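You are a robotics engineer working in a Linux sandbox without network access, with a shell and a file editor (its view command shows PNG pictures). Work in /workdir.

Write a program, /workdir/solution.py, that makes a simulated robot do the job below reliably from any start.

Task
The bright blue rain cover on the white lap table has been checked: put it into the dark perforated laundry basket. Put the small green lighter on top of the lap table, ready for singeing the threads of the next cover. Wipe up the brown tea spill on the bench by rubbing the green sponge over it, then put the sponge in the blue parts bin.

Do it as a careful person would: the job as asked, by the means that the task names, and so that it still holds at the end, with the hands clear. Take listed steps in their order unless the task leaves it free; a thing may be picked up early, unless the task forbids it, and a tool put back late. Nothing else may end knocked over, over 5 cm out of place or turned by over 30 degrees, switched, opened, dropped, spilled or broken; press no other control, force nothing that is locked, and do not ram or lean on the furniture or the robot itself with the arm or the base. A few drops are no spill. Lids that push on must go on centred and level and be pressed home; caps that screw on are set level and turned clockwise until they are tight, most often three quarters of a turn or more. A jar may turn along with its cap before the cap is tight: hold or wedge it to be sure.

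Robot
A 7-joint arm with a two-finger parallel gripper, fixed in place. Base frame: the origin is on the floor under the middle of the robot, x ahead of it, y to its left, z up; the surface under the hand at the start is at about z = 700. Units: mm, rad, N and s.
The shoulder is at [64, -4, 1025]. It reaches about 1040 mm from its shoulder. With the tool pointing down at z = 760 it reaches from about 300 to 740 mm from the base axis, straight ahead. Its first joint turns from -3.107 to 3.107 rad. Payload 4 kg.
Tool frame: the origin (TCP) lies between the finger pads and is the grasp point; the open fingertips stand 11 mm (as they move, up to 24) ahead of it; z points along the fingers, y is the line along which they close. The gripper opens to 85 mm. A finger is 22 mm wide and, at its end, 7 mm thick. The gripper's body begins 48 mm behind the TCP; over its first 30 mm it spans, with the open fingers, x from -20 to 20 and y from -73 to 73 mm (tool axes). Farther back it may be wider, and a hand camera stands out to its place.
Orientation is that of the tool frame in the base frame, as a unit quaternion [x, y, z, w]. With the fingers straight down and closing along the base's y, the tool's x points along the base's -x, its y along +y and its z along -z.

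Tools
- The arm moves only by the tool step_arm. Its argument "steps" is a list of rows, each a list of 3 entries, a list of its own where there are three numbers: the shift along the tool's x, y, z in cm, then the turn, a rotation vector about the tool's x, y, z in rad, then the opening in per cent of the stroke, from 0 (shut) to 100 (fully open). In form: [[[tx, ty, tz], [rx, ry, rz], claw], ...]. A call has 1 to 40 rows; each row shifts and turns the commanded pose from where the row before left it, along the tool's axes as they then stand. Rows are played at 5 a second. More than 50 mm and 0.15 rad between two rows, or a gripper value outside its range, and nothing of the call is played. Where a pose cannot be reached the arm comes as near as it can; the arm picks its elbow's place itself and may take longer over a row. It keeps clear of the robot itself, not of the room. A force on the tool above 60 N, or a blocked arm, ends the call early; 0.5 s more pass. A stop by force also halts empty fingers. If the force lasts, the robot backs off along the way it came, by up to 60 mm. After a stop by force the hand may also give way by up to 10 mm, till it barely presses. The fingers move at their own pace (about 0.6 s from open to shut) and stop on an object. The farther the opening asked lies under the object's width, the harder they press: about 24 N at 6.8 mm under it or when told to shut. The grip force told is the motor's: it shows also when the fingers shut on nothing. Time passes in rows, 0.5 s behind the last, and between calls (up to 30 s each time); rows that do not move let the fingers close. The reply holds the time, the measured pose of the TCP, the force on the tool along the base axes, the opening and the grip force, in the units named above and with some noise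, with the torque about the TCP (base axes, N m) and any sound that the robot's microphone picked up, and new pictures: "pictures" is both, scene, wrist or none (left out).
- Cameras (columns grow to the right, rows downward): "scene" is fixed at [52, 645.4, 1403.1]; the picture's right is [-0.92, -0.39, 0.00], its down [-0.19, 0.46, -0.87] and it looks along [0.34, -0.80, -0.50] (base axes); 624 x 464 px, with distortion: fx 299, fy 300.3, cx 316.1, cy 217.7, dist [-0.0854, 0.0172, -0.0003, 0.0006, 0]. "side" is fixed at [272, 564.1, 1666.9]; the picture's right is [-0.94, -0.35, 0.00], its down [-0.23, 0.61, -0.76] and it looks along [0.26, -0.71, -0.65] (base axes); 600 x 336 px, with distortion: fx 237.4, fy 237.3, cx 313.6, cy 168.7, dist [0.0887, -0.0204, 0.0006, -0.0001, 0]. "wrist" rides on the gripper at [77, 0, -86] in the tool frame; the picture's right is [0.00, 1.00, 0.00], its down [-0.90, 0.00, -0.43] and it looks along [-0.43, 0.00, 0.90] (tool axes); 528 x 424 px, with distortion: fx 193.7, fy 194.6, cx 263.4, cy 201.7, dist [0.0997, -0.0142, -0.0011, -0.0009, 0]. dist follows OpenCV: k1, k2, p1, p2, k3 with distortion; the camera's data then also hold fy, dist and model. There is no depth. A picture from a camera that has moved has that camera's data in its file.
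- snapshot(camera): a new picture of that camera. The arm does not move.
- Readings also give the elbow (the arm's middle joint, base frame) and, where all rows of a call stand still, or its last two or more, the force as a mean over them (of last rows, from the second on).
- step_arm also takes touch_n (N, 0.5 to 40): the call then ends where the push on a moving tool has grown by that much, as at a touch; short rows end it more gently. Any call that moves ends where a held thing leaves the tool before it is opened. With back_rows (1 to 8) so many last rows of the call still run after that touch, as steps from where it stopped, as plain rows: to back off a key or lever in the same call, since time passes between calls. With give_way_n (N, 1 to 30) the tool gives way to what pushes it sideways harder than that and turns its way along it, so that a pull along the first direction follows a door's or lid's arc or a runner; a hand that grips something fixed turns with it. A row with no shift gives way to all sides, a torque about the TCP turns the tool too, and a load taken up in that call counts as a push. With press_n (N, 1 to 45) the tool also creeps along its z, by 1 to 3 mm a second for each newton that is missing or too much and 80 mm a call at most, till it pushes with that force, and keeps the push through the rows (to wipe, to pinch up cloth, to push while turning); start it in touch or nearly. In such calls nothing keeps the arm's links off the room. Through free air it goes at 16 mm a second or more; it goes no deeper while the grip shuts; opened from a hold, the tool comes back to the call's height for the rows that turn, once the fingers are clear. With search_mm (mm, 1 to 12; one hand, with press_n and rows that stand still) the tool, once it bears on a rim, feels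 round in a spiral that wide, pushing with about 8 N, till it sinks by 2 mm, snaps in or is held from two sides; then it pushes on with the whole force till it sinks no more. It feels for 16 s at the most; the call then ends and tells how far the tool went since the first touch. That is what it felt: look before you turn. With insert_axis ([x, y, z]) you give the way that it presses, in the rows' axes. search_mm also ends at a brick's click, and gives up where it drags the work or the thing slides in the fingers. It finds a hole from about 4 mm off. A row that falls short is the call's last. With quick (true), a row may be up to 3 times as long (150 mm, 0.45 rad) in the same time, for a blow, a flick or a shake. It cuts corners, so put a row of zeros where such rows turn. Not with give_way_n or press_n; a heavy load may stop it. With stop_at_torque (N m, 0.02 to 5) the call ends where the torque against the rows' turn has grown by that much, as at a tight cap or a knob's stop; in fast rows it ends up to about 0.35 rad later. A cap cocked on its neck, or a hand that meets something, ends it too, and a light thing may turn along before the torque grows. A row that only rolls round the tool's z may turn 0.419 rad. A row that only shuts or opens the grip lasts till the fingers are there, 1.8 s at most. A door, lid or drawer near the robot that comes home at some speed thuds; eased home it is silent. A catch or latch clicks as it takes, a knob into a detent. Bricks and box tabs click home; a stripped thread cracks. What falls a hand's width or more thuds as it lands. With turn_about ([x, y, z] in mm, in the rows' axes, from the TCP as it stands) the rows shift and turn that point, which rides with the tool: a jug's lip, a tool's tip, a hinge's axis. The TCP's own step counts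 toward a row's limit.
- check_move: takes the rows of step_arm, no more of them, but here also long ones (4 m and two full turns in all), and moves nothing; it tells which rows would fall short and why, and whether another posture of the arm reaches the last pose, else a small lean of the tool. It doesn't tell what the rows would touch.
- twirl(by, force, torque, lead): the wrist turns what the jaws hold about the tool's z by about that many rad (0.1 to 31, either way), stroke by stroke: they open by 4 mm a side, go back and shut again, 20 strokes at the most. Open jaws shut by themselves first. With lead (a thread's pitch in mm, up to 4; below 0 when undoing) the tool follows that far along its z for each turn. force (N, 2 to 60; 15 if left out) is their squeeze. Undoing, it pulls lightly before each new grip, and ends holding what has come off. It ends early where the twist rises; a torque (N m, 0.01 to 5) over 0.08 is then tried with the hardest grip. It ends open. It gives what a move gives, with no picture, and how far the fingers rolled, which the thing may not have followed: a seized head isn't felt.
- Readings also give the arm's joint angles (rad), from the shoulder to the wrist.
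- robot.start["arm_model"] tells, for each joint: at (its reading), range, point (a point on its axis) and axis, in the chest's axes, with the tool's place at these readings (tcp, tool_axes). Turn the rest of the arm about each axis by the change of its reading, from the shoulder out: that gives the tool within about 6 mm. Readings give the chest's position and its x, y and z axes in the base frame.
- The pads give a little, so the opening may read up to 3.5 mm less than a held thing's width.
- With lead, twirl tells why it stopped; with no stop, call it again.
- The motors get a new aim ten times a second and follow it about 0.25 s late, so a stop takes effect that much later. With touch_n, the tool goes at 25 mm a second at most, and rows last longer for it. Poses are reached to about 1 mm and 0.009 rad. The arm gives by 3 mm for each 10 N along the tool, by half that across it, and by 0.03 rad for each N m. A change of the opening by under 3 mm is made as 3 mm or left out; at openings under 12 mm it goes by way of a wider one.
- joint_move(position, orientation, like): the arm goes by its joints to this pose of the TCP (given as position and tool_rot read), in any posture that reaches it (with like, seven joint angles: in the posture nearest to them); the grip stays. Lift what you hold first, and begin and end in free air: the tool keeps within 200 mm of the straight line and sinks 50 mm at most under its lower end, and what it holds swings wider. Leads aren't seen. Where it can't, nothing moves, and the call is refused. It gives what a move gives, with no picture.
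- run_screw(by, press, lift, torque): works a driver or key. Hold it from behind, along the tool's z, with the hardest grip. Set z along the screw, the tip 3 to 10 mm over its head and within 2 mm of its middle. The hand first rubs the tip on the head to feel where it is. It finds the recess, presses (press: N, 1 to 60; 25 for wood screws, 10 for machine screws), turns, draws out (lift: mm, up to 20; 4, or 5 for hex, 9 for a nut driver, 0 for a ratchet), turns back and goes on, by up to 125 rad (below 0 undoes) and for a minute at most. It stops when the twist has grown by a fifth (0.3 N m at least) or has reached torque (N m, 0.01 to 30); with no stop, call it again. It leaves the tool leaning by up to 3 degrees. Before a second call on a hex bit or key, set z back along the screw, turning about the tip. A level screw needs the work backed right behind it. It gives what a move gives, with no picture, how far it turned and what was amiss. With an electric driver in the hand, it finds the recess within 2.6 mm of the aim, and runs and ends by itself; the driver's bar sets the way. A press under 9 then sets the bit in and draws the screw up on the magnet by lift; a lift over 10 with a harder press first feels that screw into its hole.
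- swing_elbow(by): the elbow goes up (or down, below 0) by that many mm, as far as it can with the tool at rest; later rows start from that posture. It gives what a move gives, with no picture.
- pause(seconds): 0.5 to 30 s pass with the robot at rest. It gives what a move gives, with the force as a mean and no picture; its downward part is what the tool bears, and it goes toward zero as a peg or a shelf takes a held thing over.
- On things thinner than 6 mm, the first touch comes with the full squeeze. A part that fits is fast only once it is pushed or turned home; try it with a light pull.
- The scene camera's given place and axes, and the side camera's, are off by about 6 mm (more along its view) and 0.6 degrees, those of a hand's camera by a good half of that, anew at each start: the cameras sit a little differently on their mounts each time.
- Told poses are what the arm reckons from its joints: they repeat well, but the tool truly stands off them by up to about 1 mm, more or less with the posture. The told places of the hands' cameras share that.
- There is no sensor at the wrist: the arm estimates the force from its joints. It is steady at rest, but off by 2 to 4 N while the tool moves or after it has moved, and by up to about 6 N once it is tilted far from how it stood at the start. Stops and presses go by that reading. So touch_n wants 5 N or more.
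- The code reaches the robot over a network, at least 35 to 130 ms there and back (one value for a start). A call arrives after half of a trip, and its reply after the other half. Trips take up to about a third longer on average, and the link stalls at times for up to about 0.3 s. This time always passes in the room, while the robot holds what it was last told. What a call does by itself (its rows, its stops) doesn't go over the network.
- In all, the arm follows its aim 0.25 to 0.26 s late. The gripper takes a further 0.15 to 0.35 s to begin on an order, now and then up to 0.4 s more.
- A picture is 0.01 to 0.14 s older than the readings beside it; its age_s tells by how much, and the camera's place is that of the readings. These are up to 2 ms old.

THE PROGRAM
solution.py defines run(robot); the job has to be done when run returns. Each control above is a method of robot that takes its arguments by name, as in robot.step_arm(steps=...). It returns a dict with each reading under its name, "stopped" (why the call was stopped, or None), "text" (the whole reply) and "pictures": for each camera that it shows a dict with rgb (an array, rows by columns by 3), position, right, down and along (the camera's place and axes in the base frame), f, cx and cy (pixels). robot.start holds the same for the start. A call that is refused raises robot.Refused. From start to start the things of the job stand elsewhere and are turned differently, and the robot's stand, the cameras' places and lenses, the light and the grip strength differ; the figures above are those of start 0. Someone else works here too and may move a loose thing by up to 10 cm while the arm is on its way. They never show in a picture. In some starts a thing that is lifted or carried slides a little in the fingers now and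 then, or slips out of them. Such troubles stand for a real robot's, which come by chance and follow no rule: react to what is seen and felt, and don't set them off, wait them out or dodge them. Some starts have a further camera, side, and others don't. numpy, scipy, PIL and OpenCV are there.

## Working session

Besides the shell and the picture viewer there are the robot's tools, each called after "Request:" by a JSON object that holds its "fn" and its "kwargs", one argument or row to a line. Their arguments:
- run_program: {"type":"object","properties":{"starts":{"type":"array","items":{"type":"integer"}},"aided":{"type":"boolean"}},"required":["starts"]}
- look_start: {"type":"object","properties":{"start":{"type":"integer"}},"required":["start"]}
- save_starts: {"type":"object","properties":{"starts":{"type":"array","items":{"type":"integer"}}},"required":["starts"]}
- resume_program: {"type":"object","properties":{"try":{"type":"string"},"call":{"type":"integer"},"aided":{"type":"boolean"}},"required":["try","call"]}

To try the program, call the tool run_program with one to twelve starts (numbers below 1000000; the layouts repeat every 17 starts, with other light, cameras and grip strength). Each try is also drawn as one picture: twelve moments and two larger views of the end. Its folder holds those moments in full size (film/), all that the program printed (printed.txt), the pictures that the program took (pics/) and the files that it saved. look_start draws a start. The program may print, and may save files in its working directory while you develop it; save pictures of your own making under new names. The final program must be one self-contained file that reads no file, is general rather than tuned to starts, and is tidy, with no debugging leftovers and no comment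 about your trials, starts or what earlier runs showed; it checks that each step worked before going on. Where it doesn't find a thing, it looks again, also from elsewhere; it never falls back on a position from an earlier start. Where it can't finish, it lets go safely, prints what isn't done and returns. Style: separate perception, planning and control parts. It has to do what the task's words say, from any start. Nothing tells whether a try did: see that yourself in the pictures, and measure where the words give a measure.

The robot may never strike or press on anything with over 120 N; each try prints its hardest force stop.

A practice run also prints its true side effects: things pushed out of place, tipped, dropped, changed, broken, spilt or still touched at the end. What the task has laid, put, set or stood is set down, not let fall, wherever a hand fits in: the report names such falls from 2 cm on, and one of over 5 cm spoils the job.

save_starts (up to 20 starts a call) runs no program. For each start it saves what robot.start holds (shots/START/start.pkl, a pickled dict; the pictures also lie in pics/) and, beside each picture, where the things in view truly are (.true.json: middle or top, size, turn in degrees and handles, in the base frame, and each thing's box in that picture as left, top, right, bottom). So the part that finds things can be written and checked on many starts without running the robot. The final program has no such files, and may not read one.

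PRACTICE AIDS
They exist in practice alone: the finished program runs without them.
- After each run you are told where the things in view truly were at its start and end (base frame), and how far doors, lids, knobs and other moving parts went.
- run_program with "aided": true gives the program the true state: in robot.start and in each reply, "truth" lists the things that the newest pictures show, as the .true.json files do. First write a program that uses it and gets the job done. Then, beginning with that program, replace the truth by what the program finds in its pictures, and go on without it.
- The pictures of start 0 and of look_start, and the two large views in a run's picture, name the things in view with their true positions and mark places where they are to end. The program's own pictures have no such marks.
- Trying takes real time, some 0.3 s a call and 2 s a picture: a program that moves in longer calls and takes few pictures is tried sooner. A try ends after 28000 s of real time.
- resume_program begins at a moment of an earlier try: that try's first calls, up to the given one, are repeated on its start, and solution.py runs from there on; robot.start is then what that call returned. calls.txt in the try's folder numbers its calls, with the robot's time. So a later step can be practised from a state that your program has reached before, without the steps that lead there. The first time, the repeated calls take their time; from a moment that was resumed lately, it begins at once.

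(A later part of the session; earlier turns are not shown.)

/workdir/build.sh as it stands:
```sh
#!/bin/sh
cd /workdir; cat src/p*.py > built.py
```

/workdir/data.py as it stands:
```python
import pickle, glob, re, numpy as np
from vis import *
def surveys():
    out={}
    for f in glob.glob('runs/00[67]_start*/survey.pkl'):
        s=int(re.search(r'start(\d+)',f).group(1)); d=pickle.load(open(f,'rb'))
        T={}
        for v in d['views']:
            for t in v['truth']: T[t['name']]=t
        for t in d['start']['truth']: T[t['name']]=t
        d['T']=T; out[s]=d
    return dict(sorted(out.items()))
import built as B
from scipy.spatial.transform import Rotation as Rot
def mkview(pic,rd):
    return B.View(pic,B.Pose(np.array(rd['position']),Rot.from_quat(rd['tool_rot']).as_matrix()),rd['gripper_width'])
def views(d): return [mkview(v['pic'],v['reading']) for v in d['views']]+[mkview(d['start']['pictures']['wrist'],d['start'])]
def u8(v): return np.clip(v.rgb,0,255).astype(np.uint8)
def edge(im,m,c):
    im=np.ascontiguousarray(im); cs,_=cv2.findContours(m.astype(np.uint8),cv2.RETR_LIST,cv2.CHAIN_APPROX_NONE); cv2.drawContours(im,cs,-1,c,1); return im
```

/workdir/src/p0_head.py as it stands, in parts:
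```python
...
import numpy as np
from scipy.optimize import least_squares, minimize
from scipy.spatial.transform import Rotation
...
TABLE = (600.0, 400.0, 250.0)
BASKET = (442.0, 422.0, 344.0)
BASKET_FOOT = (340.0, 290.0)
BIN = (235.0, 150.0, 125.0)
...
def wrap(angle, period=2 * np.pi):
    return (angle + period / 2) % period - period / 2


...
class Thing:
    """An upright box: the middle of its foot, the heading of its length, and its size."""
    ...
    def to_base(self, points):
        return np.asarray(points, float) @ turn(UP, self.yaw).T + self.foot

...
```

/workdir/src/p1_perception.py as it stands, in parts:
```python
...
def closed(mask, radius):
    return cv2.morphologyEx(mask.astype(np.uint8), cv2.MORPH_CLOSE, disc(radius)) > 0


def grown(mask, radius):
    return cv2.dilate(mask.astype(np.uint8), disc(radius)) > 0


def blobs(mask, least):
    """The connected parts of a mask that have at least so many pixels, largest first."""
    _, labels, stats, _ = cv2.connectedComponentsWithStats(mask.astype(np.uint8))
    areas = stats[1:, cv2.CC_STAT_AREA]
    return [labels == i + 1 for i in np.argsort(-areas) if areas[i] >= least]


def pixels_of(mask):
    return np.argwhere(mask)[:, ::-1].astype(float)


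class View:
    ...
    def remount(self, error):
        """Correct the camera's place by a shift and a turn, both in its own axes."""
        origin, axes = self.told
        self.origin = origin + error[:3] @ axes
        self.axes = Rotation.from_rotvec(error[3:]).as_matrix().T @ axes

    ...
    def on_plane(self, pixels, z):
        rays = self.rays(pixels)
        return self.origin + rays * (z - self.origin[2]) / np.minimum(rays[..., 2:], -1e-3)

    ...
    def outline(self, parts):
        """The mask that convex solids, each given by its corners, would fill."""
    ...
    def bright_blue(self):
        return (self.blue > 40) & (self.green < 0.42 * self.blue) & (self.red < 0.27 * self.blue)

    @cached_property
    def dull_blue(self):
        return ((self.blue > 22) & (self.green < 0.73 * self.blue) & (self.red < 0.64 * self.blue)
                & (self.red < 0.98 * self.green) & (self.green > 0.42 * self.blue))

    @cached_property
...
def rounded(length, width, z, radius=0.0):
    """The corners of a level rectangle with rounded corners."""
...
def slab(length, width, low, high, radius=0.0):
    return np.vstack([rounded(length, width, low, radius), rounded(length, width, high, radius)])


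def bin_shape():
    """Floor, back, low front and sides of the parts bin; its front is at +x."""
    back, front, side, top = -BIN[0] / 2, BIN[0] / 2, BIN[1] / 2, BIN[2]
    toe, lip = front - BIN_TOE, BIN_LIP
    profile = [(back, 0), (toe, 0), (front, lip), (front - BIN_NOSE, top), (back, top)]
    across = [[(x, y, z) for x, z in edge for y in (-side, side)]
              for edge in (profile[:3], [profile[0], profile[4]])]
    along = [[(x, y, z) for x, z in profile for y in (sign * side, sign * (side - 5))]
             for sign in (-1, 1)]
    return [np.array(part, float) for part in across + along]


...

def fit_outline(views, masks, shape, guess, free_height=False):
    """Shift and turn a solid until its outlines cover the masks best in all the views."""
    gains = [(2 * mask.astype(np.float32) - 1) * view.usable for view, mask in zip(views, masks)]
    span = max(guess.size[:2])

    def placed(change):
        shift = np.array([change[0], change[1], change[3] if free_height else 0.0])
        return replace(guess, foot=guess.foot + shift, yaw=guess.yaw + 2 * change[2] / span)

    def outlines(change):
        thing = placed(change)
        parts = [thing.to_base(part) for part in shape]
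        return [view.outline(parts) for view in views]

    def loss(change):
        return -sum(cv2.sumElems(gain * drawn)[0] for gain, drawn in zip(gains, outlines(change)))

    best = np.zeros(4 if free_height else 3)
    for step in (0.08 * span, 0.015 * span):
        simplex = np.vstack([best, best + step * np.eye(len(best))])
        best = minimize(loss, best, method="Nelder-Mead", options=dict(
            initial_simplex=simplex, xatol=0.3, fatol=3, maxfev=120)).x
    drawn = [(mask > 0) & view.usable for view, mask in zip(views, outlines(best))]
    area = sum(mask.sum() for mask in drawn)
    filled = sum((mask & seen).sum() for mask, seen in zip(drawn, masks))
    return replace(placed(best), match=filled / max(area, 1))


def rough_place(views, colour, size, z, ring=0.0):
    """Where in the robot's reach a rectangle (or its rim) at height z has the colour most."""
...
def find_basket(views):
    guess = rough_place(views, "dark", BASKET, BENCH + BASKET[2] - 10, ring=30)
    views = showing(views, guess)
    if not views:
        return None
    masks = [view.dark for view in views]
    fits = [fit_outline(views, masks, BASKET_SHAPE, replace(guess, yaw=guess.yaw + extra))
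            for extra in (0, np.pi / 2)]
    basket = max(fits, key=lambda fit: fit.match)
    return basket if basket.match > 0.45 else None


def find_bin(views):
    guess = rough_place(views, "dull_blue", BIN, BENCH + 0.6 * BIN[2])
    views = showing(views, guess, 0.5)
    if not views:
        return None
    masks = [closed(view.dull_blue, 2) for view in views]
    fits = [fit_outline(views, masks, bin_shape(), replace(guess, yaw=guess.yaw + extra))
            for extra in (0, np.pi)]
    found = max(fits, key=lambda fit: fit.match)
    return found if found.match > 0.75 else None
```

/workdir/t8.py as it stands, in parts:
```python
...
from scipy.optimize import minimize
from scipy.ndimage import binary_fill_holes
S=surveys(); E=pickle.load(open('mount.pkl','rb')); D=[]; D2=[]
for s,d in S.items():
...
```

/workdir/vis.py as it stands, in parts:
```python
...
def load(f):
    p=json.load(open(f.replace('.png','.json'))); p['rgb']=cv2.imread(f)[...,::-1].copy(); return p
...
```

```bash
cd /workdir; python3 - <<'E'
s=open('src/p1_perception.py').read()
a=s.index('def bin_shape'); b=s.index('def fit_outline')
s=s[:a]+'''def bin_walls():
    """Floor, low front, back and sides of the parts bin, whose front is at +x."""
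    end, top = BIN[0] / 2, BIN[2] - 3
    profile = [(10 - end, 0), (end - 12, 0), (end, 66), (end, top), (-end, top)]

    def solid(edge, offsets):
        return np.array([(x, side * (BIN[1] / 2 - 5 + 5 * z / top - inward), z)
                         for x, z in edge for side, inward in offsets])

    across = [solid(edge, [(1, 0), (-1, 0)]) for edge in (profile[:3], profile[::4])]
    return across + [solid(profile, [(side, 0), (side, 5)]) for side in (1, -1)]


BIN_SHAPE = bin_walls()
TABLE_SHAPE = [slab(*TABLE[:2], TABLE[2] - 12, TABLE[2], 55)]
BASKET_SHAPE = [np.vstack([rounded(BASKET[0] + 10, BASKET[1] + 10, BASKET[2] - 5, 50),
                           rounded(*BASKET_FOOT, 4, 30)])]


'''+s[b:]
s=s.replace('''        return ((self.blue > 22) & (self.green < 0.73 * self.blue) & (self.red < 0.64 * self.blue)
                & (self.red < 0.98 * self.green) & (self.green > 0.42 * self.blue))
''','''        """Any blue but the turquoise and violet of the mats."""
        return closed((self.blue > 22) & (self.green < 0.76 * self.blue)
                      & (self.red < 0.7 * self.blue) & (self.red < self.green), 2)

    @cached_property
    def bin_blue(self):
        return self.dull_blue & ~self.bright_blue
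''')
s=s.replace('''        return (self.blue > 40) & (self.green < 0.42 * self.blue) & (self.red < 0.27 * self.blue)
''','''        return closed((self.blue > 40) & (self.green < 0.36 * self.blue)
                      & (self.red < 0.22 * self.blue), 2)
''')
s=s.replace('masks = [view.dark for view in views]','masks = [binary_fill_holes(view.dark) for view in views]')
s=s.replace('rough_place(views, "dull_blue"','rough_place(views, "bin_blue"').replace('masks = [closed(view.dull_blue, 2) for view in views]','masks = [binary_fill_holes(view.dull_blue) for view in views]').replace('bin_shape()','BIN_SHAPE')
s+='''

def whole_blobs(view, mask, least):
    """The blobs of a mask that neither the hand nor the picture's edge cuts off."""
    rim = grown(~view.usable, 1)
    return [blob for blob in blobs(mask & view.usable, least) if (blob & rim).sum() < 4]


def match_box(view, blob, size, floor, painted=1.0):
    """Lay a box on the floor so that its upper, painted part covers the blob best."""
    pixels = pixels_of(blob)
    points = view.on_plane(pixels, floor + size[2])[:, :2]
    if np.ptp(points, axis=0).max() > 2.2 * size[0]:
        return None
    middle, sides, degrees = cv2.minAreaRect(points.astype(np.float32))
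    yaw = np.radians(degrees) + (np.pi / 2 if sides[1] > sides[0] else 0)
    box = Thing(np.array([*middle, floor]), yaw, size)
    solid = slab(*size[:2], (1 - painted) * size[2], size[2])
    for _ in range(3):
        drawn = view.outline([box.to_base(solid)]) > 0
        if not drawn.any():
            return None
        seen, modelled = view.on_plane([pixels.mean(axis=0), pixels_of(drawn).mean(axis=0)], box.top)
        box.foot = box.foot + seen - modelled
    box.match = (drawn & blob).sum() / (drawn | blob).sum()
    return box
'''
open('src/p1_perception.py','w').write(s)
s=open('src/p0_head.py').read().replace('from scipy.optimize','from scipy.ndimage import binary_fill_holes\nfrom scipy.optimize').replace('(340.0, 290.0)','(308.0, 283.0)'); open('src/p0_head.py','w').write(s)
E
./build.sh; cat > t9.py <<'E'
from data import *
S=surveys(); E=pickle.load(open('mount.pkl','rb')); R={'L':[],'S':[],'o':[]}; out=[]
for s,d in S.items():
    V=views(d); T=d['T']
    for v in V: v.remount(E[s])
    bn=B.find_bin(V); out.append(f"{s}:{(bn.foot[:2]-T['parts bin']['centre'][:2]).round(0)}{np.degrees(B.wrap(bn.yaw-np.radians(T['parts bin']['yaw']-90))):.0f}")
    for v in V:
        for b in B.whole_blobs(v,v.leaf_green,25):
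            l=B.match_box(v,b,(68,24,12),700); p=B.match_box(v,b,B.SPONGE,700,0.35)
            if l is None or p is None or np.hypot(*l.foot[:2])>900: continue
            k='L' if np.linalg.norm(l.foot[:2]-T['thread lighter']['centre'][:2])<25 else 'S' if np.linalg.norm(p.foot[:2]-T['scouring sponge']['centre'][:2])<25 else 'o'
            c=np.median(v.rgb[b],0); ring=B.grown(b,5)&~B.grown(b,2); r=np.median(v.rgb[ring],0)
            R[k].append([l.match,p.match,c[0]/c[1],c[2]/c[1],r[2]/r[0],np.linalg.norm((l.foot[:2]-T['thread lighter']['centre'][:2]) if k=='L' else p.foot[:2]-T['scouring sponge']['centre'][:2])])
print(*out)
np.set_printoptions(suppress=True,linewidth=150)
for k,r in R.items(): print(k,len(r)); print(np.percentile(r,[0,10,50,90,100],axis=0).round(2))
E
python3 t9.py
```

```text
17:[-4. -0.]-1 18:[1. 2.]0 19:[1. 0.]0 20:[1. 0.]-0 21:[1. 0.]-1 22:[ 3. -2.]-0 23:[-1.  1.]-0 24:[2. 1.]-0 25:[-2. -1.]1 26:[4. 1.]1 27:[ 2. -1.]-1 28:[4. 2.]-0 29:[1. 4.]-0 30:[0. 2.]0 31:[-1.  1.]-180 32:[ 1. -1.]0 33:[2. 3.]0
L 45
[[ 0.59  0.32  0.53  0.46  0.97  2.32]
 [ 0.65  0.35  0.53  0.47  0.98  3.73]
 [ 0.72  0.38  0.55  0.49  0.99  6.51]
 [ 0.79  0.4   0.57  0.53  1.03  8.49]
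 [ 0.81  0.41  0.62  0.59  1.04 10.32]]
S 49
[[0.46 0.89 0.41 0.47 0.99 0.57]
 [0.5  0.9  0.41 0.49 1.   0.84]
 [0.54 0.93 0.42 0.49 1.01 1.87]
 [0.61 0.95 0.43 0.5  1.04 3.54]
 [0.66 0.96 0.44 0.5  1.11 7.35]]
o 195
[[  0.12   0.06   0.51   0.41   1.01 321.3 ]
 [  0.24   0.12   0.6    0.53   1.42 328.97]
 [  0.51   0.53   0.69   0.6    1.6  341.68]
 [  0.58   0.67   0.74   0.7    1.86 462.69]
 [  0.7    0.76   0.75   0.71   2.11 496.21]]
```

```bash
cd /workdir; ls; cat src/p0_head.py; cat src/p1_perception.py
```

```text
__pycache__
build.sh
built.py
collect.py
crop.py
data.py
devlib.py
mount.pkl
pics
runs
sheet.py
shots
solution.py
src
start0
summ.py
t1.py
t2.py
t3.py
t4.py
t5.py
t6.py
t7.py
t8.py
t9.py
v
vis.py
"""Stow the rain cover, lay the lighter on the lap table, wipe the spill, bin the sponge.

Four parts: perception (pictures -> places of things), planning (places -> hand poses and
paths), control (poses -> calls to the robot) and the job, which ties them together.
Lengths are in mm, angles in rad, and everything is in the robot's base frame.
"""
import itertools
from dataclasses import dataclass, field, replace
from functools import cached_property

import cv2
import numpy as np
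from scipy.ndimage import binary_fill_holes
from scipy.optimize import least_squares, minimize
from scipy.spatial.transform import Rotation

BENCH = 700.0
UP = np.array([0.0, 0.0, 1.0])

# Length, width and height of the things of the job.
TABLE = (600.0, 400.0, 250.0)
BASKET = (442.0, 422.0, 344.0)
BASKET_FOOT = (308.0, 283.0)
BIN = (235.0, 150.0, 125.0)
LIGHTER = (81.0, 24.0, 12.0)
LIGHTER_HEAD = 13.0
SPONGE = (70.0, 47.0, 26.0)


class Setback(Exception):
    """A step went wrong in a way that a fresh look and another go may mend."""


def heading(angle):
    return np.array([np.cos(angle), np.sin(angle), 0.0])


def turn(axis, angle):
    return Rotation.from_rotvec(np.asarray(axis, float) * angle).as_matrix()


def wrap(angle, period=2 * np.pi):
    return (angle + period / 2) % period - period / 2


def fingertip_reach(opening):
    """How far the fingertips stand ahead of the TCP at this opening."""
    return float(np.interp(opening, [0, 24, 45, 65, 85], [24.0, 23.5, 21.5, 17.5, 11.0]))


@dataclass
class Thing:
    """An upright box: the middle of its foot, the heading of its length, and its size."""
    foot: np.ndarray
    yaw: float
    size: tuple
    match: float = 1.0

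    @property
    def top(self):
        return self.foot[2] + self.size[2]

    def to_base(self, points):
        return np.asarray(points, float) @ turn(UP, self.yaw).T + self.foot

    def to_own(self, points):
        return (np.asarray(points, float) - self.foot) @ turn(UP, self.yaw)

    def inset(self, points):
        """How far the points lie inside the footprint (below zero outside it)."""
        own = np.abs(self.to_own(points)[..., :2])
        return (np.array(self.size[:2]) / 2 - own).min(axis=-1)


# ======================================================================================
# Perception
# ======================================================================================

def disc(radius):
    return cv2.getStructuringElement(cv2.MORPH_ELLIPSE, (2 * radius + 1,) * 2)


def opened(mask, radius):
    return cv2.morphologyEx(mask.astype(np.uint8), cv2.MORPH_OPEN, disc(radius)) > 0


def closed(mask, radius):
    return cv2.morphologyEx(mask.astype(np.uint8), cv2.MORPH_CLOSE, disc(radius)) > 0


def grown(mask, radius):
    return cv2.dilate(mask.astype(np.uint8), disc(radius)) > 0


def blobs(mask, least):
    """The connected parts of a mask that have at least so many pixels, largest first."""
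    _, labels, stats, _ = cv2.connectedComponentsWithStats(mask.astype(np.uint8))
    areas = stats[1:, cv2.CC_STAT_AREA]
    return [labels == i + 1 for i in np.argsort(-areas) if areas[i] >= least]


def pixels_of(mask):
    return np.argwhere(mask)[:, ::-1].astype(float)


class View:
    """A hand-camera picture, undistorted and white-balanced, with its colour masks."""

    def __init__(self, picture, pose, opening, held_length=0.0):
        self.told = (np.array(picture["position"], float),
                     np.array([picture["right"], picture["down"], picture["along"]], float))
        self.origin, self.axes = self.told
        self.lens = np.array([[picture["f"], 0, picture["cx"]],
                              [0, picture.get("fy", picture["f"]), picture["cy"]], [0, 0, 1.0]])
        raw = np.asarray(picture["rgb"], np.float32)
        self.shape = raw.shape[:2]
        maps = cv2.initUndistortRectifyMap(
            self.lens, np.array(picture.get("dist", np.zeros(5)), float), None, self.lens,
            self.shape[::-1], cv2.CV_32FC1)
        rgb = cv2.remap(cv2.GaussianBlur(raw, (0, 0), 0.6), *maps, cv2.INTER_LINEAR)
        self.framed = cv2.remap(np.ones(self.shape, np.float32), *maps, cv2.INTER_LINEAR) > 0.99
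        self.usable = self.framed & ~self._hand(pose, opening, held_length)
        bright = rgb.max(axis=2)
        neutral = self.usable & (np.ptp(rgb, axis=2) < 0.2 * bright) & (bright > 45) & (bright < 240)
        if neutral.sum() > 2000:
            rgb = rgb / np.median(rgb[neutral] / rgb[neutral].mean(axis=1, keepdims=True), axis=0)
        self.rgb = rgb.astype(np.float32) + 1.0
        self.red, self.green, self.blue = np.moveaxis(self.rgb, 2, 0)

    def remount(self, error):
        """Correct the camera's place by a shift and a turn, both in its own axes."""
        origin, axes = self.told
        self.origin = origin + error[:3] @ axes
        self.axes = Rotation.from_rotvec(error[3:]).as_matrix().T @ axes

    def _hand(self, pose, opening, held_length):
        """The pixels that the gripper, or what it holds, may hide."""
        eye = (self.origin - pose.at) @ pose.axes
        rays = self.rays(np.moveaxis(np.indices(self.shape)[::-1], 0, 2)) @ pose.axes
        hidden = np.zeros(self.shape, bool)
        half, tip = opening / 2, fingertip_reach(opening)
        for x in {20.0, 0.0, -20.0, held_length / 2}:
            steps = (x - eye[0]) / np.minimum(rays[..., 0], -1e-6)
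            y, z = np.abs(eye[1] + steps * rays[..., 1]), eye[2] + steps * rays[..., 2]
            if abs(x) <= 20:
                hidden |= (y > half - 7) & (y < half + 14) & (z < tip + 4 - abs(x) / 2)
                hidden |= (y < 82) & (z < -16) & ((y > half - 14) | (z < -38))
            if held_length:
                hidden |= (y < half + 18) & (z < tip + 22)
        return hidden

    def project(self, points):
        """The pixels of base-frame points; far outside the picture for those behind it."""
        local = (np.asarray(points, float) - self.origin) @ self.axes.T
        depth = local[..., 2:]
        return np.where(depth > 5, (local / np.maximum(depth, 5) @ self.lens.T)[..., :2], -1e4)

    def rays(self, pixels):
        flat = (np.asarray(pixels, float) - self.lens[:2, 2]) / self.lens.diagonal()[:2]
        return flat @ self.axes[:2] + self.axes[2]

    def on_plane(self, pixels, z):
        rays = self.rays(pixels)
        return self.origin + rays * (z - self.origin[2]) / np.minimum(rays[..., 2:], -1e-3)

    def sample(self, image, points):
        """The image's values where a two-dimensional array of points appears in it."""
        uv = np.clip(self.project(points), -1e4, 1e4).astype(np.float32)
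        return cv2.remap(np.asarray(image, np.float32), uv[..., 0], uv[..., 1], cv2.INTER_LINEAR)

    def sees(self, points):
        return self.sample(self.usable, np.reshape(points, (1, -1, 3)))[0] > 0.99

    def outline(self, parts):
        """The mask that convex solids, each given by its corners, would fill."""
        mask = np.zeros(self.shape, np.uint8)
        for corners in parts:
            uv = self.project(corners)
            if np.abs(uv).max() < 9000:
                hull = cv2.convexHull(np.round(uv * 16).astype(np.int32))
                cv2.fillConvexPoly(mask, hull, 1, cv2.LINE_8, 4)
        return mask

    @cached_property
    def bright_blue(self):
        return closed((self.blue > 40) & (self.green < 0.36 * self.blue)
                      & (self.red < 0.22 * self.blue), 2)

    @cached_property
    def dull_blue(self):
        """Any blue but the turquoise and violet of the mats."""
        return closed((self.blue > 22) & (self.green < 0.76 * self.blue)
                      & (self.red < 0.7 * self.blue) & (self.red < self.green), 2)

    @cached_property
    def bin_blue(self):
        return self.dull_blue & ~self.bright_blue

    @cached_property
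    def leaf_green(self):
        return ((self.green > 25) & (self.red < 0.78 * self.green) & (self.blue < 0.72 * self.green)
                & (self.green - np.maximum(self.red, self.blue) > 10))

    @cached_property
    def dark(self):
        bright = self.rgb.max(axis=2)
        limit = 0.3 * np.percentile(bright[self.usable], 90)
        return closed((bright < limit) & (self.red > 1.05 * self.blue), 3)

    @cached_property
    def pale(self):
        """White or pastel, as the lap table's top and its prints are."""
        bright = self.rgb.max(axis=2)
        light = bright > 0.62 * np.percentile(bright[self.usable], 95)
        warm = np.minimum(self.red, self.green * 1.45) > 0.9 * self.blue
        return closed(light & warm & (self.green > 0.6 * bright) & (self.red > 0.8 * bright), 2)

    @cached_property
    def table_top(self):
        return self.pale | self.bright_blue


def miss_angle(first, second, first_pixels, second_pixels):
    """By what angle the rays of matched pixels in two views miss each other."""
    base = second.origin - first.origin
    a, b = (rays / np.linalg.norm(rays, axis=1, keepdims=True)
            for rays in (first.rays(first_pixels), second.rays(second_pixels)))
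    across_a, across_b = np.cross(base, a), np.cross(base, b)
    return (across_a * b).sum(axis=1) / np.sqrt((across_a ** 2 + across_b ** 2).sum(axis=1))


def mount_error(views):
    """How the hand camera sits off its told place, from spots seen in several views."""
    sift, matcher = cv2.SIFT_create(1200, contrastThreshold=0.02), cv2.BFMatcher()
    spots = [sift.detectAndCompute(np.clip(view.rgb.mean(axis=2), 0, 255).astype(np.uint8),
                                   (~grown(~view.usable, 5)).astype(np.uint8)) for view in views]
    pairs = []
    for i, j in itertools.combinations(range(len(views)), 2):
        if min(len(spots[i][0]), len(spots[j][0])) < 10:
            continue
        if np.linalg.norm(views[i].origin - views[j].origin) < 60:
            continue
        good = [best for best, rival in matcher.knnMatch(spots[i][1], spots[j][1], k=2)
                if best.distance < 0.75 * rival.distance]
        if len(good) >= 5:
            a = np.array([spots[i][0][match.queryIdx].pt for match in good])
            b = np.array([spots[j][0][match.trainIdx].pt for match in good])
            near = np.abs(miss_angle(views[i], views[j], a, b)) < 0.04
            pairs.append((views[i], views[j], a[near], b[near]))
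    spread = np.array([3.0] * 3 + [0.006] * 3)

    def residuals(scaled):
        for view in views:
            view.remount(scaled * spread)
        return np.concatenate([miss_angle(*pair) / 0.002 for pair in pairs] + [scaled / 2])

    return least_squares(residuals, np.zeros(6), loss="cauchy", diff_step=1e-3).x * spread


def level_grid(x_range, y_range, z, step):
    x, y = np.meshgrid(np.arange(*x_range, step), np.arange(*y_range, step), indexing="ij")
    return np.dstack([x, y, np.full(x.shape, float(z))])


def grid_round(middle, reach, z, step):
    return level_grid((middle[0] - reach, middle[0] + reach),
                      (middle[1] - reach, middle[1] + reach), z, step)


def vote(views, colour, grid):
    """For each grid point: the share of views in which it has the colour, and their number."""
    seen = sum(view.sample(view.usable, grid) for view in views)
    hits = sum(view.sample(getattr(view, colour) & view.usable, grid) for view in views)
    return hits / np.maximum(seen, 1e-3), seen


def rounded(length, width, z, radius=0.0):
    """The corners of a level rectangle with rounded corners."""
    points = []
    for k, (sx, sy) in enumerate([(1, 1), (-1, 1), (-1, -1), (1, -1)]):
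        middle = np.array([sx * (length / 2 - radius), sy * (width / 2 - radius), z])
        angles = (k + np.linspace(0, 1, 4 if radius else 1)) * np.pi / 2
        points += [middle + radius * heading(angle) for angle in angles]
    return np.array(points)


def slab(length, width, low, high, radius=0.0):
    return np.vstack([rounded(length, width, low, radius), rounded(length, width, high, radius)])


def bin_walls():
    """Floor, low front, back and sides of the parts bin, whose front is at +x."""
    end, top = BIN[0] / 2, BIN[2] - 3
    profile = [(10 - end, 0), (end - 12, 0), (end, 66), (end, top), (-end, top)]

    def solid(edge, offsets):
        return np.array([(x, side * (BIN[1] / 2 - 5 + 5 * z / top - inward), z)
                         for x, z in edge for side, inward in offsets])

    across = [solid(edge, [(1, 0), (-1, 0)]) for edge in (profile[:3], profile[::4])]
    return across + [solid(profile, [(side, 0), (side, 5)]) for side in (1, -1)]


BIN_SHAPE = bin_walls()
TABLE_SHAPE = [slab(*TABLE[:2], TABLE[2] - 12, TABLE[2], 55)]
BASKET_SHAPE = [np.vstack([rounded(BASKET[0] + 10, BASKET[1] + 10, BASKET[2] - 5, 50),
                           rounded(*BASKET_FOOT, 4, 30)])]


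def fit_outline(views, masks, shape, guess, free_height=False):
    """Shift and turn a solid until its outlines cover the masks best in all the views."""
    gains = [(2 * mask.astype(np.float32) - 1) * view.usable for view, mask in zip(views, masks)]
    span = max(guess.size[:2])

    def placed(change):
        shift = np.array([change[0], change[1], change[3] if free_height else 0.0])
        return replace(guess, foot=guess.foot + shift, yaw=guess.yaw + 2 * change[2] / span)

    def outlines(change):
        thing = placed(change)
        parts = [thing.to_base(part) for part in shape]
        return [view.outline(parts) for view in views]

    def loss(change):
        return -sum(cv2.sumElems(gain * drawn)[0] for gain, drawn in zip(gains, outlines(change)))

    best = np.zeros(4 if free_height else 3)
    for step in (0.08 * span, 0.015 * span):
        simplex = np.vstack([best, best + step * np.eye(len(best))])
        best = minimize(loss, best, method="Nelder-Mead", options=dict(
            initial_simplex=simplex, xatol=0.3, fatol=3, maxfev=120)).x
    drawn = [(mask > 0) & view.usable for view, mask in zip(views, outlines(best))]
    area = sum(mask.sum() for mask in drawn)
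    filled = sum((mask & seen).sum() for mask, seen in zip(drawn, masks))
    return replace(placed(best), match=filled / max(area, 1))


def rough_place(views, colour, size, z, ring=0.0):
    """Where in the robot's reach a rectangle (or its rim) at height z has the colour most."""
    step = max(size[0] / 50, 5.0)
    grid = level_grid((100, 1250), (-1050, 950), z, step)
    share, seen = vote(views, colour, grid)
    gain = ((2 * share - 1) * np.minimum(seen, 2) / 2).astype(np.float32)
    cells = grid_round((0, 0), 0.75 * size[0], 0, step)
    best = (-np.inf, None, None)
    for yaw in np.arange(0, np.pi, np.pi / 18):
        inset = Thing(np.zeros(3), yaw, size).inset(cells)
        inside = (inset > 0) & ((inset < ring) | (ring == 0))
        border = (inset <= 0) & (inset > -3 * step)
        kernel = inside / inside.sum() - 0.4 * border / border.sum()
        score = cv2.filter2D(gain, -1, kernel.astype(np.float32), borderType=cv2.BORDER_CONSTANT)
        index = np.unravel_index(score.argmax(), score.shape)
        if score[index] > best[0]:
            best = (score[index], grid[index], yaw)
    return Thing(np.array([best[1][0], best[1][1], BENCH]), best[2], size)


def showing(views, thing, share=0.3):
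    """The views in which at least that share of the thing's top is to be seen."""
    own = level_grid((-0.5, 0.51), (-0.5, 0.51), 1.0, 0.2) * thing.size
    return [view for view in views if view.sees(thing.to_base(own)).mean() >= share]


def find_table(views):
    guess = rough_place(views, "table_top", TABLE, BENCH + TABLE[2])
    views = showing(views, guess)
    if not views:
        return None
    table = fit_outline(views, [view.table_top for view in views], TABLE_SHAPE, guess)
    return table if table.match > 0.7 else None


def find_basket(views):
    guess = rough_place(views, "dark", BASKET, BENCH + BASKET[2] - 10, ring=30)
    views = showing(views, guess)
    if not views:
        return None
    masks = [binary_fill_holes(view.dark) for view in views]
    fits = [fit_outline(views, masks, BASKET_SHAPE, replace(guess, yaw=guess.yaw + extra))
            for extra in (0, np.pi / 2)]
    basket = max(fits, key=lambda fit: fit.match)
    return basket if basket.match > 0.45 else None


def find_bin(views):
    guess = rough_place(views, "bin_blue", BIN, BENCH + 0.6 * BIN[2])
    views = showing(views, guess, 0.5)
    if not views:
        return None
    masks = [binary_fill_holes(view.dull_blue) for view in views]
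    fits = [fit_outline(views, masks, BIN_SHAPE, replace(guess, yaw=guess.yaw + extra))
            for extra in (0, np.pi)]
    found = max(fits, key=lambda fit: fit.match)
    return found if found.match > 0.75 else None


def whole_blobs(view, mask, least):
    """The blobs of a mask that neither the hand nor the picture's edge cuts off."""
    rim = grown(~view.usable, 1)
    return [blob for blob in blobs(mask & view.usable, least) if (blob & rim).sum() < 4]


def match_box(view, blob, size, floor, painted=1.0):
    """Lay a box on the floor so that its upper, painted part covers the blob best."""
    pixels = pixels_of(blob)
    points = view.on_plane(pixels, floor + size[2])[:, :2]
    if np.ptp(points, axis=0).max() > 2.2 * size[0]:
        return None
    middle, sides, degrees = cv2.minAreaRect(points.astype(np.float32))
    yaw = np.radians(degrees) + (np.pi / 2 if sides[1] > sides[0] else 0)
    box = Thing(np.array([*middle, floor]), yaw, size)
    solid = slab(*size[:2], (1 - painted) * size[2], size[2])
    for _ in range(3):
        drawn = view.outline([box.to_base(solid)]) > 0
        if not drawn.any():
            return None
        seen, modelled = view.on_plane([pixels.mean(axis=0), pixels_of(drawn).mean(axis=0)], box.top)
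        box.foot = box.foot + seen - modelled
    box.match = (drawn & blob).sum() / (drawn | blob).sum()
    return box
```

```bash
cd /workdir; cat src/p2_planning.py; cat devlib.py; cat data.py; cat vis.py; cat collect.py; cat build.sh; nproc; free -g
```

```text
@dataclass
class Pose:
    at: np.ndarray
    axes: np.ndarray
import numpy as np, pickle
from scipy.spatial.transform import Rotation as Rot
DOWN=np.diag([-1.,1,-1])
def Rz(a): return Rot.from_rotvec([0,0,a]).as_matrix()
def tool(yaw=0,tilt=0,tilt_dir=0):
    """yaw about vertical, then lean so that the fingers point toward tilt_dir"""
    ax=np.array([np.sin(tilt_dir),-np.cos(tilt_dir),0])
    return Rot.from_rotvec(ax*tilt).as_matrix()@Rz(yaw)@DOWN
class Arm:
    def __init__(s,robot):
        s.r=robot; s.last=robot.start; s.sync(); s.grip=min(100,robot.start['gripper_width']/0.85); s.log=[]
    def sync(s):
        s.p=np.array(s.last['position'],float); s.R=Rot.from_quat(s.last['tool_rot']).as_matrix()
    def rows(s,way,step=45,turn=0.13):
        p,R=s.p,s.R; rows=[]
        for (p1,R1) in way:
            p1=np.array(p1,float)
            rv=Rot.from_matrix(R.T@R1).as_rotvec()
            n=int(max(1,np.ceil(np.linalg.norm(p1-p)/step),np.ceil(np.linalg.norm(rv)/turn)))
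            d=(p1-p)/n
            for i in range(n):
                rows.append([list(R.T@d/10),list(rv/n),s.grip]); R=R@Rot.from_rotvec(rv/n).as_matrix()
            p,R=p1,R1
        return rows,p,R
    def go(s,p,R=None,step=45,tag='',**kw):
        return s.path([(p,s.R if R is None else R)],step,tag,**kw)
    def path(s,way,step=45,tag='',**kw):
        rows,p,R=s.rows(way,step)
        rows=[[[float(x) for x in a],[float(x) for x in b],float(c)] for a,b,c in rows]
        for i in range(0,len(rows),40):
            s.last=s.r.step_arm(steps=rows[i:i+40],**kw)
            if s.last['stopped']: break
        s.p,s.R=p,R
        e=np.array(s.last['position'])-p; er=Rot.from_matrix(R.T@Rot.from_quat(s.last['tool_rot']).as_matrix()).as_rotvec()
        print(tag,'t',s.last['clock'],'pos',s.last['position'],'err',e.round(1),er.round(3),'F',s.last['force'],'w',s.last['gripper_width'],s.last['gripper_force'],'q',s.last['joint angles'],'stop',s.last['stopped'])
        extra=[l for l in s.last['text'].split('\n') if l.split(':')[0] not in('clock','position','tool_rot','force','torque','gripper_width','gripper_force','joint angles','elbow','chest position','chest axes')]
        if extra: print('    ',extra)
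        if s.last['stopped']: s.sync()
        return s.last
    def hand(s,g,n=4,**kw):
        s.grip=g
        s.last=s.r.step_arm(steps=[[[0,0,0],[0,0,0],g]]*n,**kw)
        print('hand',g,s.last['position'],s.last['gripper_width'],s.last['gripper_force'],s.last['force'],s.last['stopped'])
        return s.last
    def snap(s,cam='wrist'):
        r=s.r.snapshot(camera=cam); return r
def truth(r,name):
    for t in r.get('truth',[]) if isinstance(r.get('truth',[]),list) else r['truth']['things']:
        if name in t['name']: return t

def skew(a): return np.array([[0,-a[2],a[1]],[a[2],0,-a[0]],[-a[1],a[0],0]])
class Kin:
    def __init__(s,start):
        m=start['arm_model']; o=np.array(start['chest position']); A=np.array(start['chest axes']).T
        s.at=np.array(m['at']); s.lo,s.hi=np.array(m['range']).T
        s.pt=np.array(m['point'])@A.T+o; s.ax=np.array(m['axis'])@A.T; s.ax/=np.linalg.norm(s.ax,axis=1)[:,None]
        s.tcp=A@np.array(m['tcp'])+o; s.R0=Rot.from_matrix(A@np.array(m['tool_axes']).T).as_matrix()
        s.K=[skew(a) for a in s.ax]; s.K2=[k@k for k in s.K]
    def fk(s,q):
        R=np.eye(3); t=np.zeros(3); P=[];W=[]
        for i in range(7):
            P.append(R@s.pt[i]+t); W.append(R@s.ax[i]); d=q[i]-s.at[i]
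            Ri=np.eye(3)+np.sin(d)*s.K[i]+(1-np.cos(d))*s.K2[i]
            t=t+R@(s.pt[i]-Ri@s.pt[i]); R=R@Ri
        return R@s.tcp+t,R@s.R0,np.array(P),np.array(W)
    def ik(s,p,R,q0=None,margin=0.05):
        p=np.array(p,float)
        if q0 is None:
            w=p-R[:,2]*310; az=np.arctan2(w[1],w[0]-60)
            q0=np.array([az,0.4,0,1.5,0,1.2,0.])
            R1=s.fk(q0)[1]; x=R1.T@R[:,0]; q0[6]=-np.arctan2(x[1],x[0])
        q=np.array(q0,float); free=[0,1,3,4,5,6]
        for it in range(60):
            p1,R1,P,W=s.fk(q)
            e=np.r_[(p-p1)/300,Rot.from_matrix(R@R1.T).as_rotvec()]
            if np.abs(e).max()<5e-4: return q
            J=np.vstack([np.cross(W,p1-P).T/300,W.T])[:,free]
            dq=J.T@np.linalg.solve(J@J.T+2e-3*np.eye(6),e); dq*=min(1,0.5/np.abs(dq).max())
            q[free]+=dq; q=np.clip(q,s.lo+margin,s.hi-margin)
        return None
def az(p): return np.arctan2(p[1],p[0]-60)
def outtool(p,tilt=0,rel=0):
    a=az(p); return tool(a+np.pi+rel,tilt,a)
def jmove(a,K,p,R,tag=''):
    q=K.ik(p,R); print('like',None if q is None else q.round(2))
    a.last=a.r.joint_move(position=[float(x) for x in p],orientation=[float(x) for x in Rot.from_matrix(R).as_quat()],like=[float(x) for x in q])
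    print(tag,a.last['text'].replace('\n',' | ')); a.p=np.array(p,float); a.R=R
import pickle, glob, re, numpy as np
from vis import *
def surveys():
    out={}
    for f in glob.glob('runs/00[67]_start*/survey.pkl'):
        s=int(re.search(r'start(\d+)',f).group(1)); d=pickle.load(open(f,'rb'))
        T={}
        for v in d['views']:
            for t in v['truth']: T[t['name']]=t
        for t in d['start']['truth']: T[t['name']]=t
        d['T']=T; out[s]=d
    return dict(sorted(out.items()))
import built as B
from scipy.spatial.transform import Rotation as Rot
def mkview(pic,rd):
    return B.View(pic,B.Pose(np.array(rd['position']),Rot.from_quat(rd['tool_rot']).as_matrix()),rd['gripper_width'])
def views(d): return [mkview(v['pic'],v['reading']) for v in d['views']]+[mkview(d['start']['pictures']['wrist'],d['start'])]
def u8(v): return np.clip(v.rgb,0,255).astype(np.uint8)
def edge(im,m,c):
    im=np.ascontiguousarray(im); cs,_=cv2.findContours(m.astype(np.uint8),cv2.RETR_LIST,cv2.CHAIN_APPROX_NONE); cv2.drawContours(im,cs,-1,c,1); return im
import numpy as np, cv2, json
class View:
    def __init__(s,pic):
        s.rgb=pic['rgb']; s.o=np.array(pic['position'],float); s.R=np.array([pic['right'],pic['down'],pic['along']],float)
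        s.K=np.array([[pic['f'],0,pic['cx']],[0,pic.get('fy',pic['f']),pic['cy']],[0,0,1]]); s.d=np.array(pic.get('dist',[0]*5),float)
    def project(s,P):
        c=(np.asarray(P,float)-s.o)@s.R.T; z=c[...,2]; zz=np.maximum(z,1e-3); x=c[...,0]/zz; y=c[...,1]/zz; r=x*x+y*y
        k1,k2,p1,p2,k3=s.d; bad=(z<10)|(r>3.2); r=np.minimum(r,4); g=1+r*(k1+r*(k2+r*k3))
        u=s.K[0,0]*(x*g+2*p1*x*y+p2*(r+2*x*x))+s.K[0,2]; v=s.K[1,1]*(y*g+p1*(r+2*y*y)+2*p2*x*y)+s.K[1,2]
        return np.where(bad[...,None],-1e4,np.stack([u,v],-1))
    def rays(s,uv):
        n=cv2.undistortPointsIter(np.asarray(uv,np.float64).reshape(-1,1,2),s.K,s.d,None,None,(3,30,1e-4)).reshape(-1,2)
        return np.c_[n,np.ones(len(n))]@s.R
    def plane(s,uv,z):
        r=s.rays(uv); return s.o+r*((z-s.o[2])/r[:,2])[:,None]
    def top(s,x0,x1,y0,y1,z,res=2,img=None):
        X,Y=np.meshgrid(np.arange(x1,x0,-res),np.arange(y1,y0,-res),indexing='ij')
        uv=s.project(np.stack([X,Y,0*X+z],-1)).astype(np.float32)
        return cv2.remap(s.rgb if img is None else img,uv[...,0],uv[...,1],cv2.INTER_LINEAR)
def load(f):
    p=json.load(open(f.replace('.png','.json'))); p['rgb']=cv2.imread(f)[...,::-1].copy(); return p
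def grid(im,x0,x1,y0,y1,res,st=100):
    im=np.ascontiguousarray((255*(im/255.)**0.7).astype(np.uint8))
    for x in range(int(np.ceil(x0/st))*st,int(x1),st):
        r=int((x1-x)/res); im[r,::3]=(0,255,0); cv2.putText(im,str(x),(0,r),0,0.35,(0,255,0))
    for y in range(int(np.ceil(y0/st))*st,int(y1),st):
        c=int((y1-y)/res); im[::3,min(c,im.shape[1]-1)]=(0,255,0); cv2.putText(im,str(y),(c,10),0,0.35,(0,255,0))
    return im
def save(f,ims,cols=3):
    h=max(i.shape[0] for i in ims); w=max(i.shape[1] for i in ims); rows=(len(ims)+cols-1)//cols
    S=np.zeros((rows*h,cols*w,3),np.uint8)
    for k,i in enumerate(ims): S[k//cols*h:k//cols*h+i.shape[0],k%cols*w:k%cols*w+i.shape[1]]=i if i.ndim==3 else i[...,None]
    cv2.imwrite(f,S[...,::-1])
import sys, os
sys.path.insert(0,'/workdir')
from devlib import *
def run(robot):
    sys.stdout=open("log.txt","w")
    a=Arm(robot); K=Kin(robot.start); out=[]
    P=lambda r,an,z: np.array([60+r*np.cos(an),r*np.sin(an),z])
    poses=[(380,0.8,1180,0.15),(380,0,1180,0.15),(380,-0.8,1180,0.15),(540,-0.7,1240,0.8),(540,-0.3,1240,0.8),(540,0.1,1240,0.8),(540,0.5,1240,0.8)]
    for i,(r,an,z,t) in enumerate(poses):
        p=P(r,an,z)
        if i==0: jmove(a,K,p,outtool(p,t))
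        else: a.go(p,outtool(p,t))
        s=a.snap(); out.append(dict(pic=s['pictures']['wrist'],truth=s['truth'],reading={k:v for k,v in a.last.items() if k not in('pictures','truth')}))
    pickle.dump(dict(start=robot.start,views=out),open('survey.pkl','wb'))
#!/bin/sh
cd /workdir; cat src/p*.py > built.py
2
               total        used        free      shared  buff/cache   available
Mem:               3           0           3           0           0           3
Swap:              0           0           0
```

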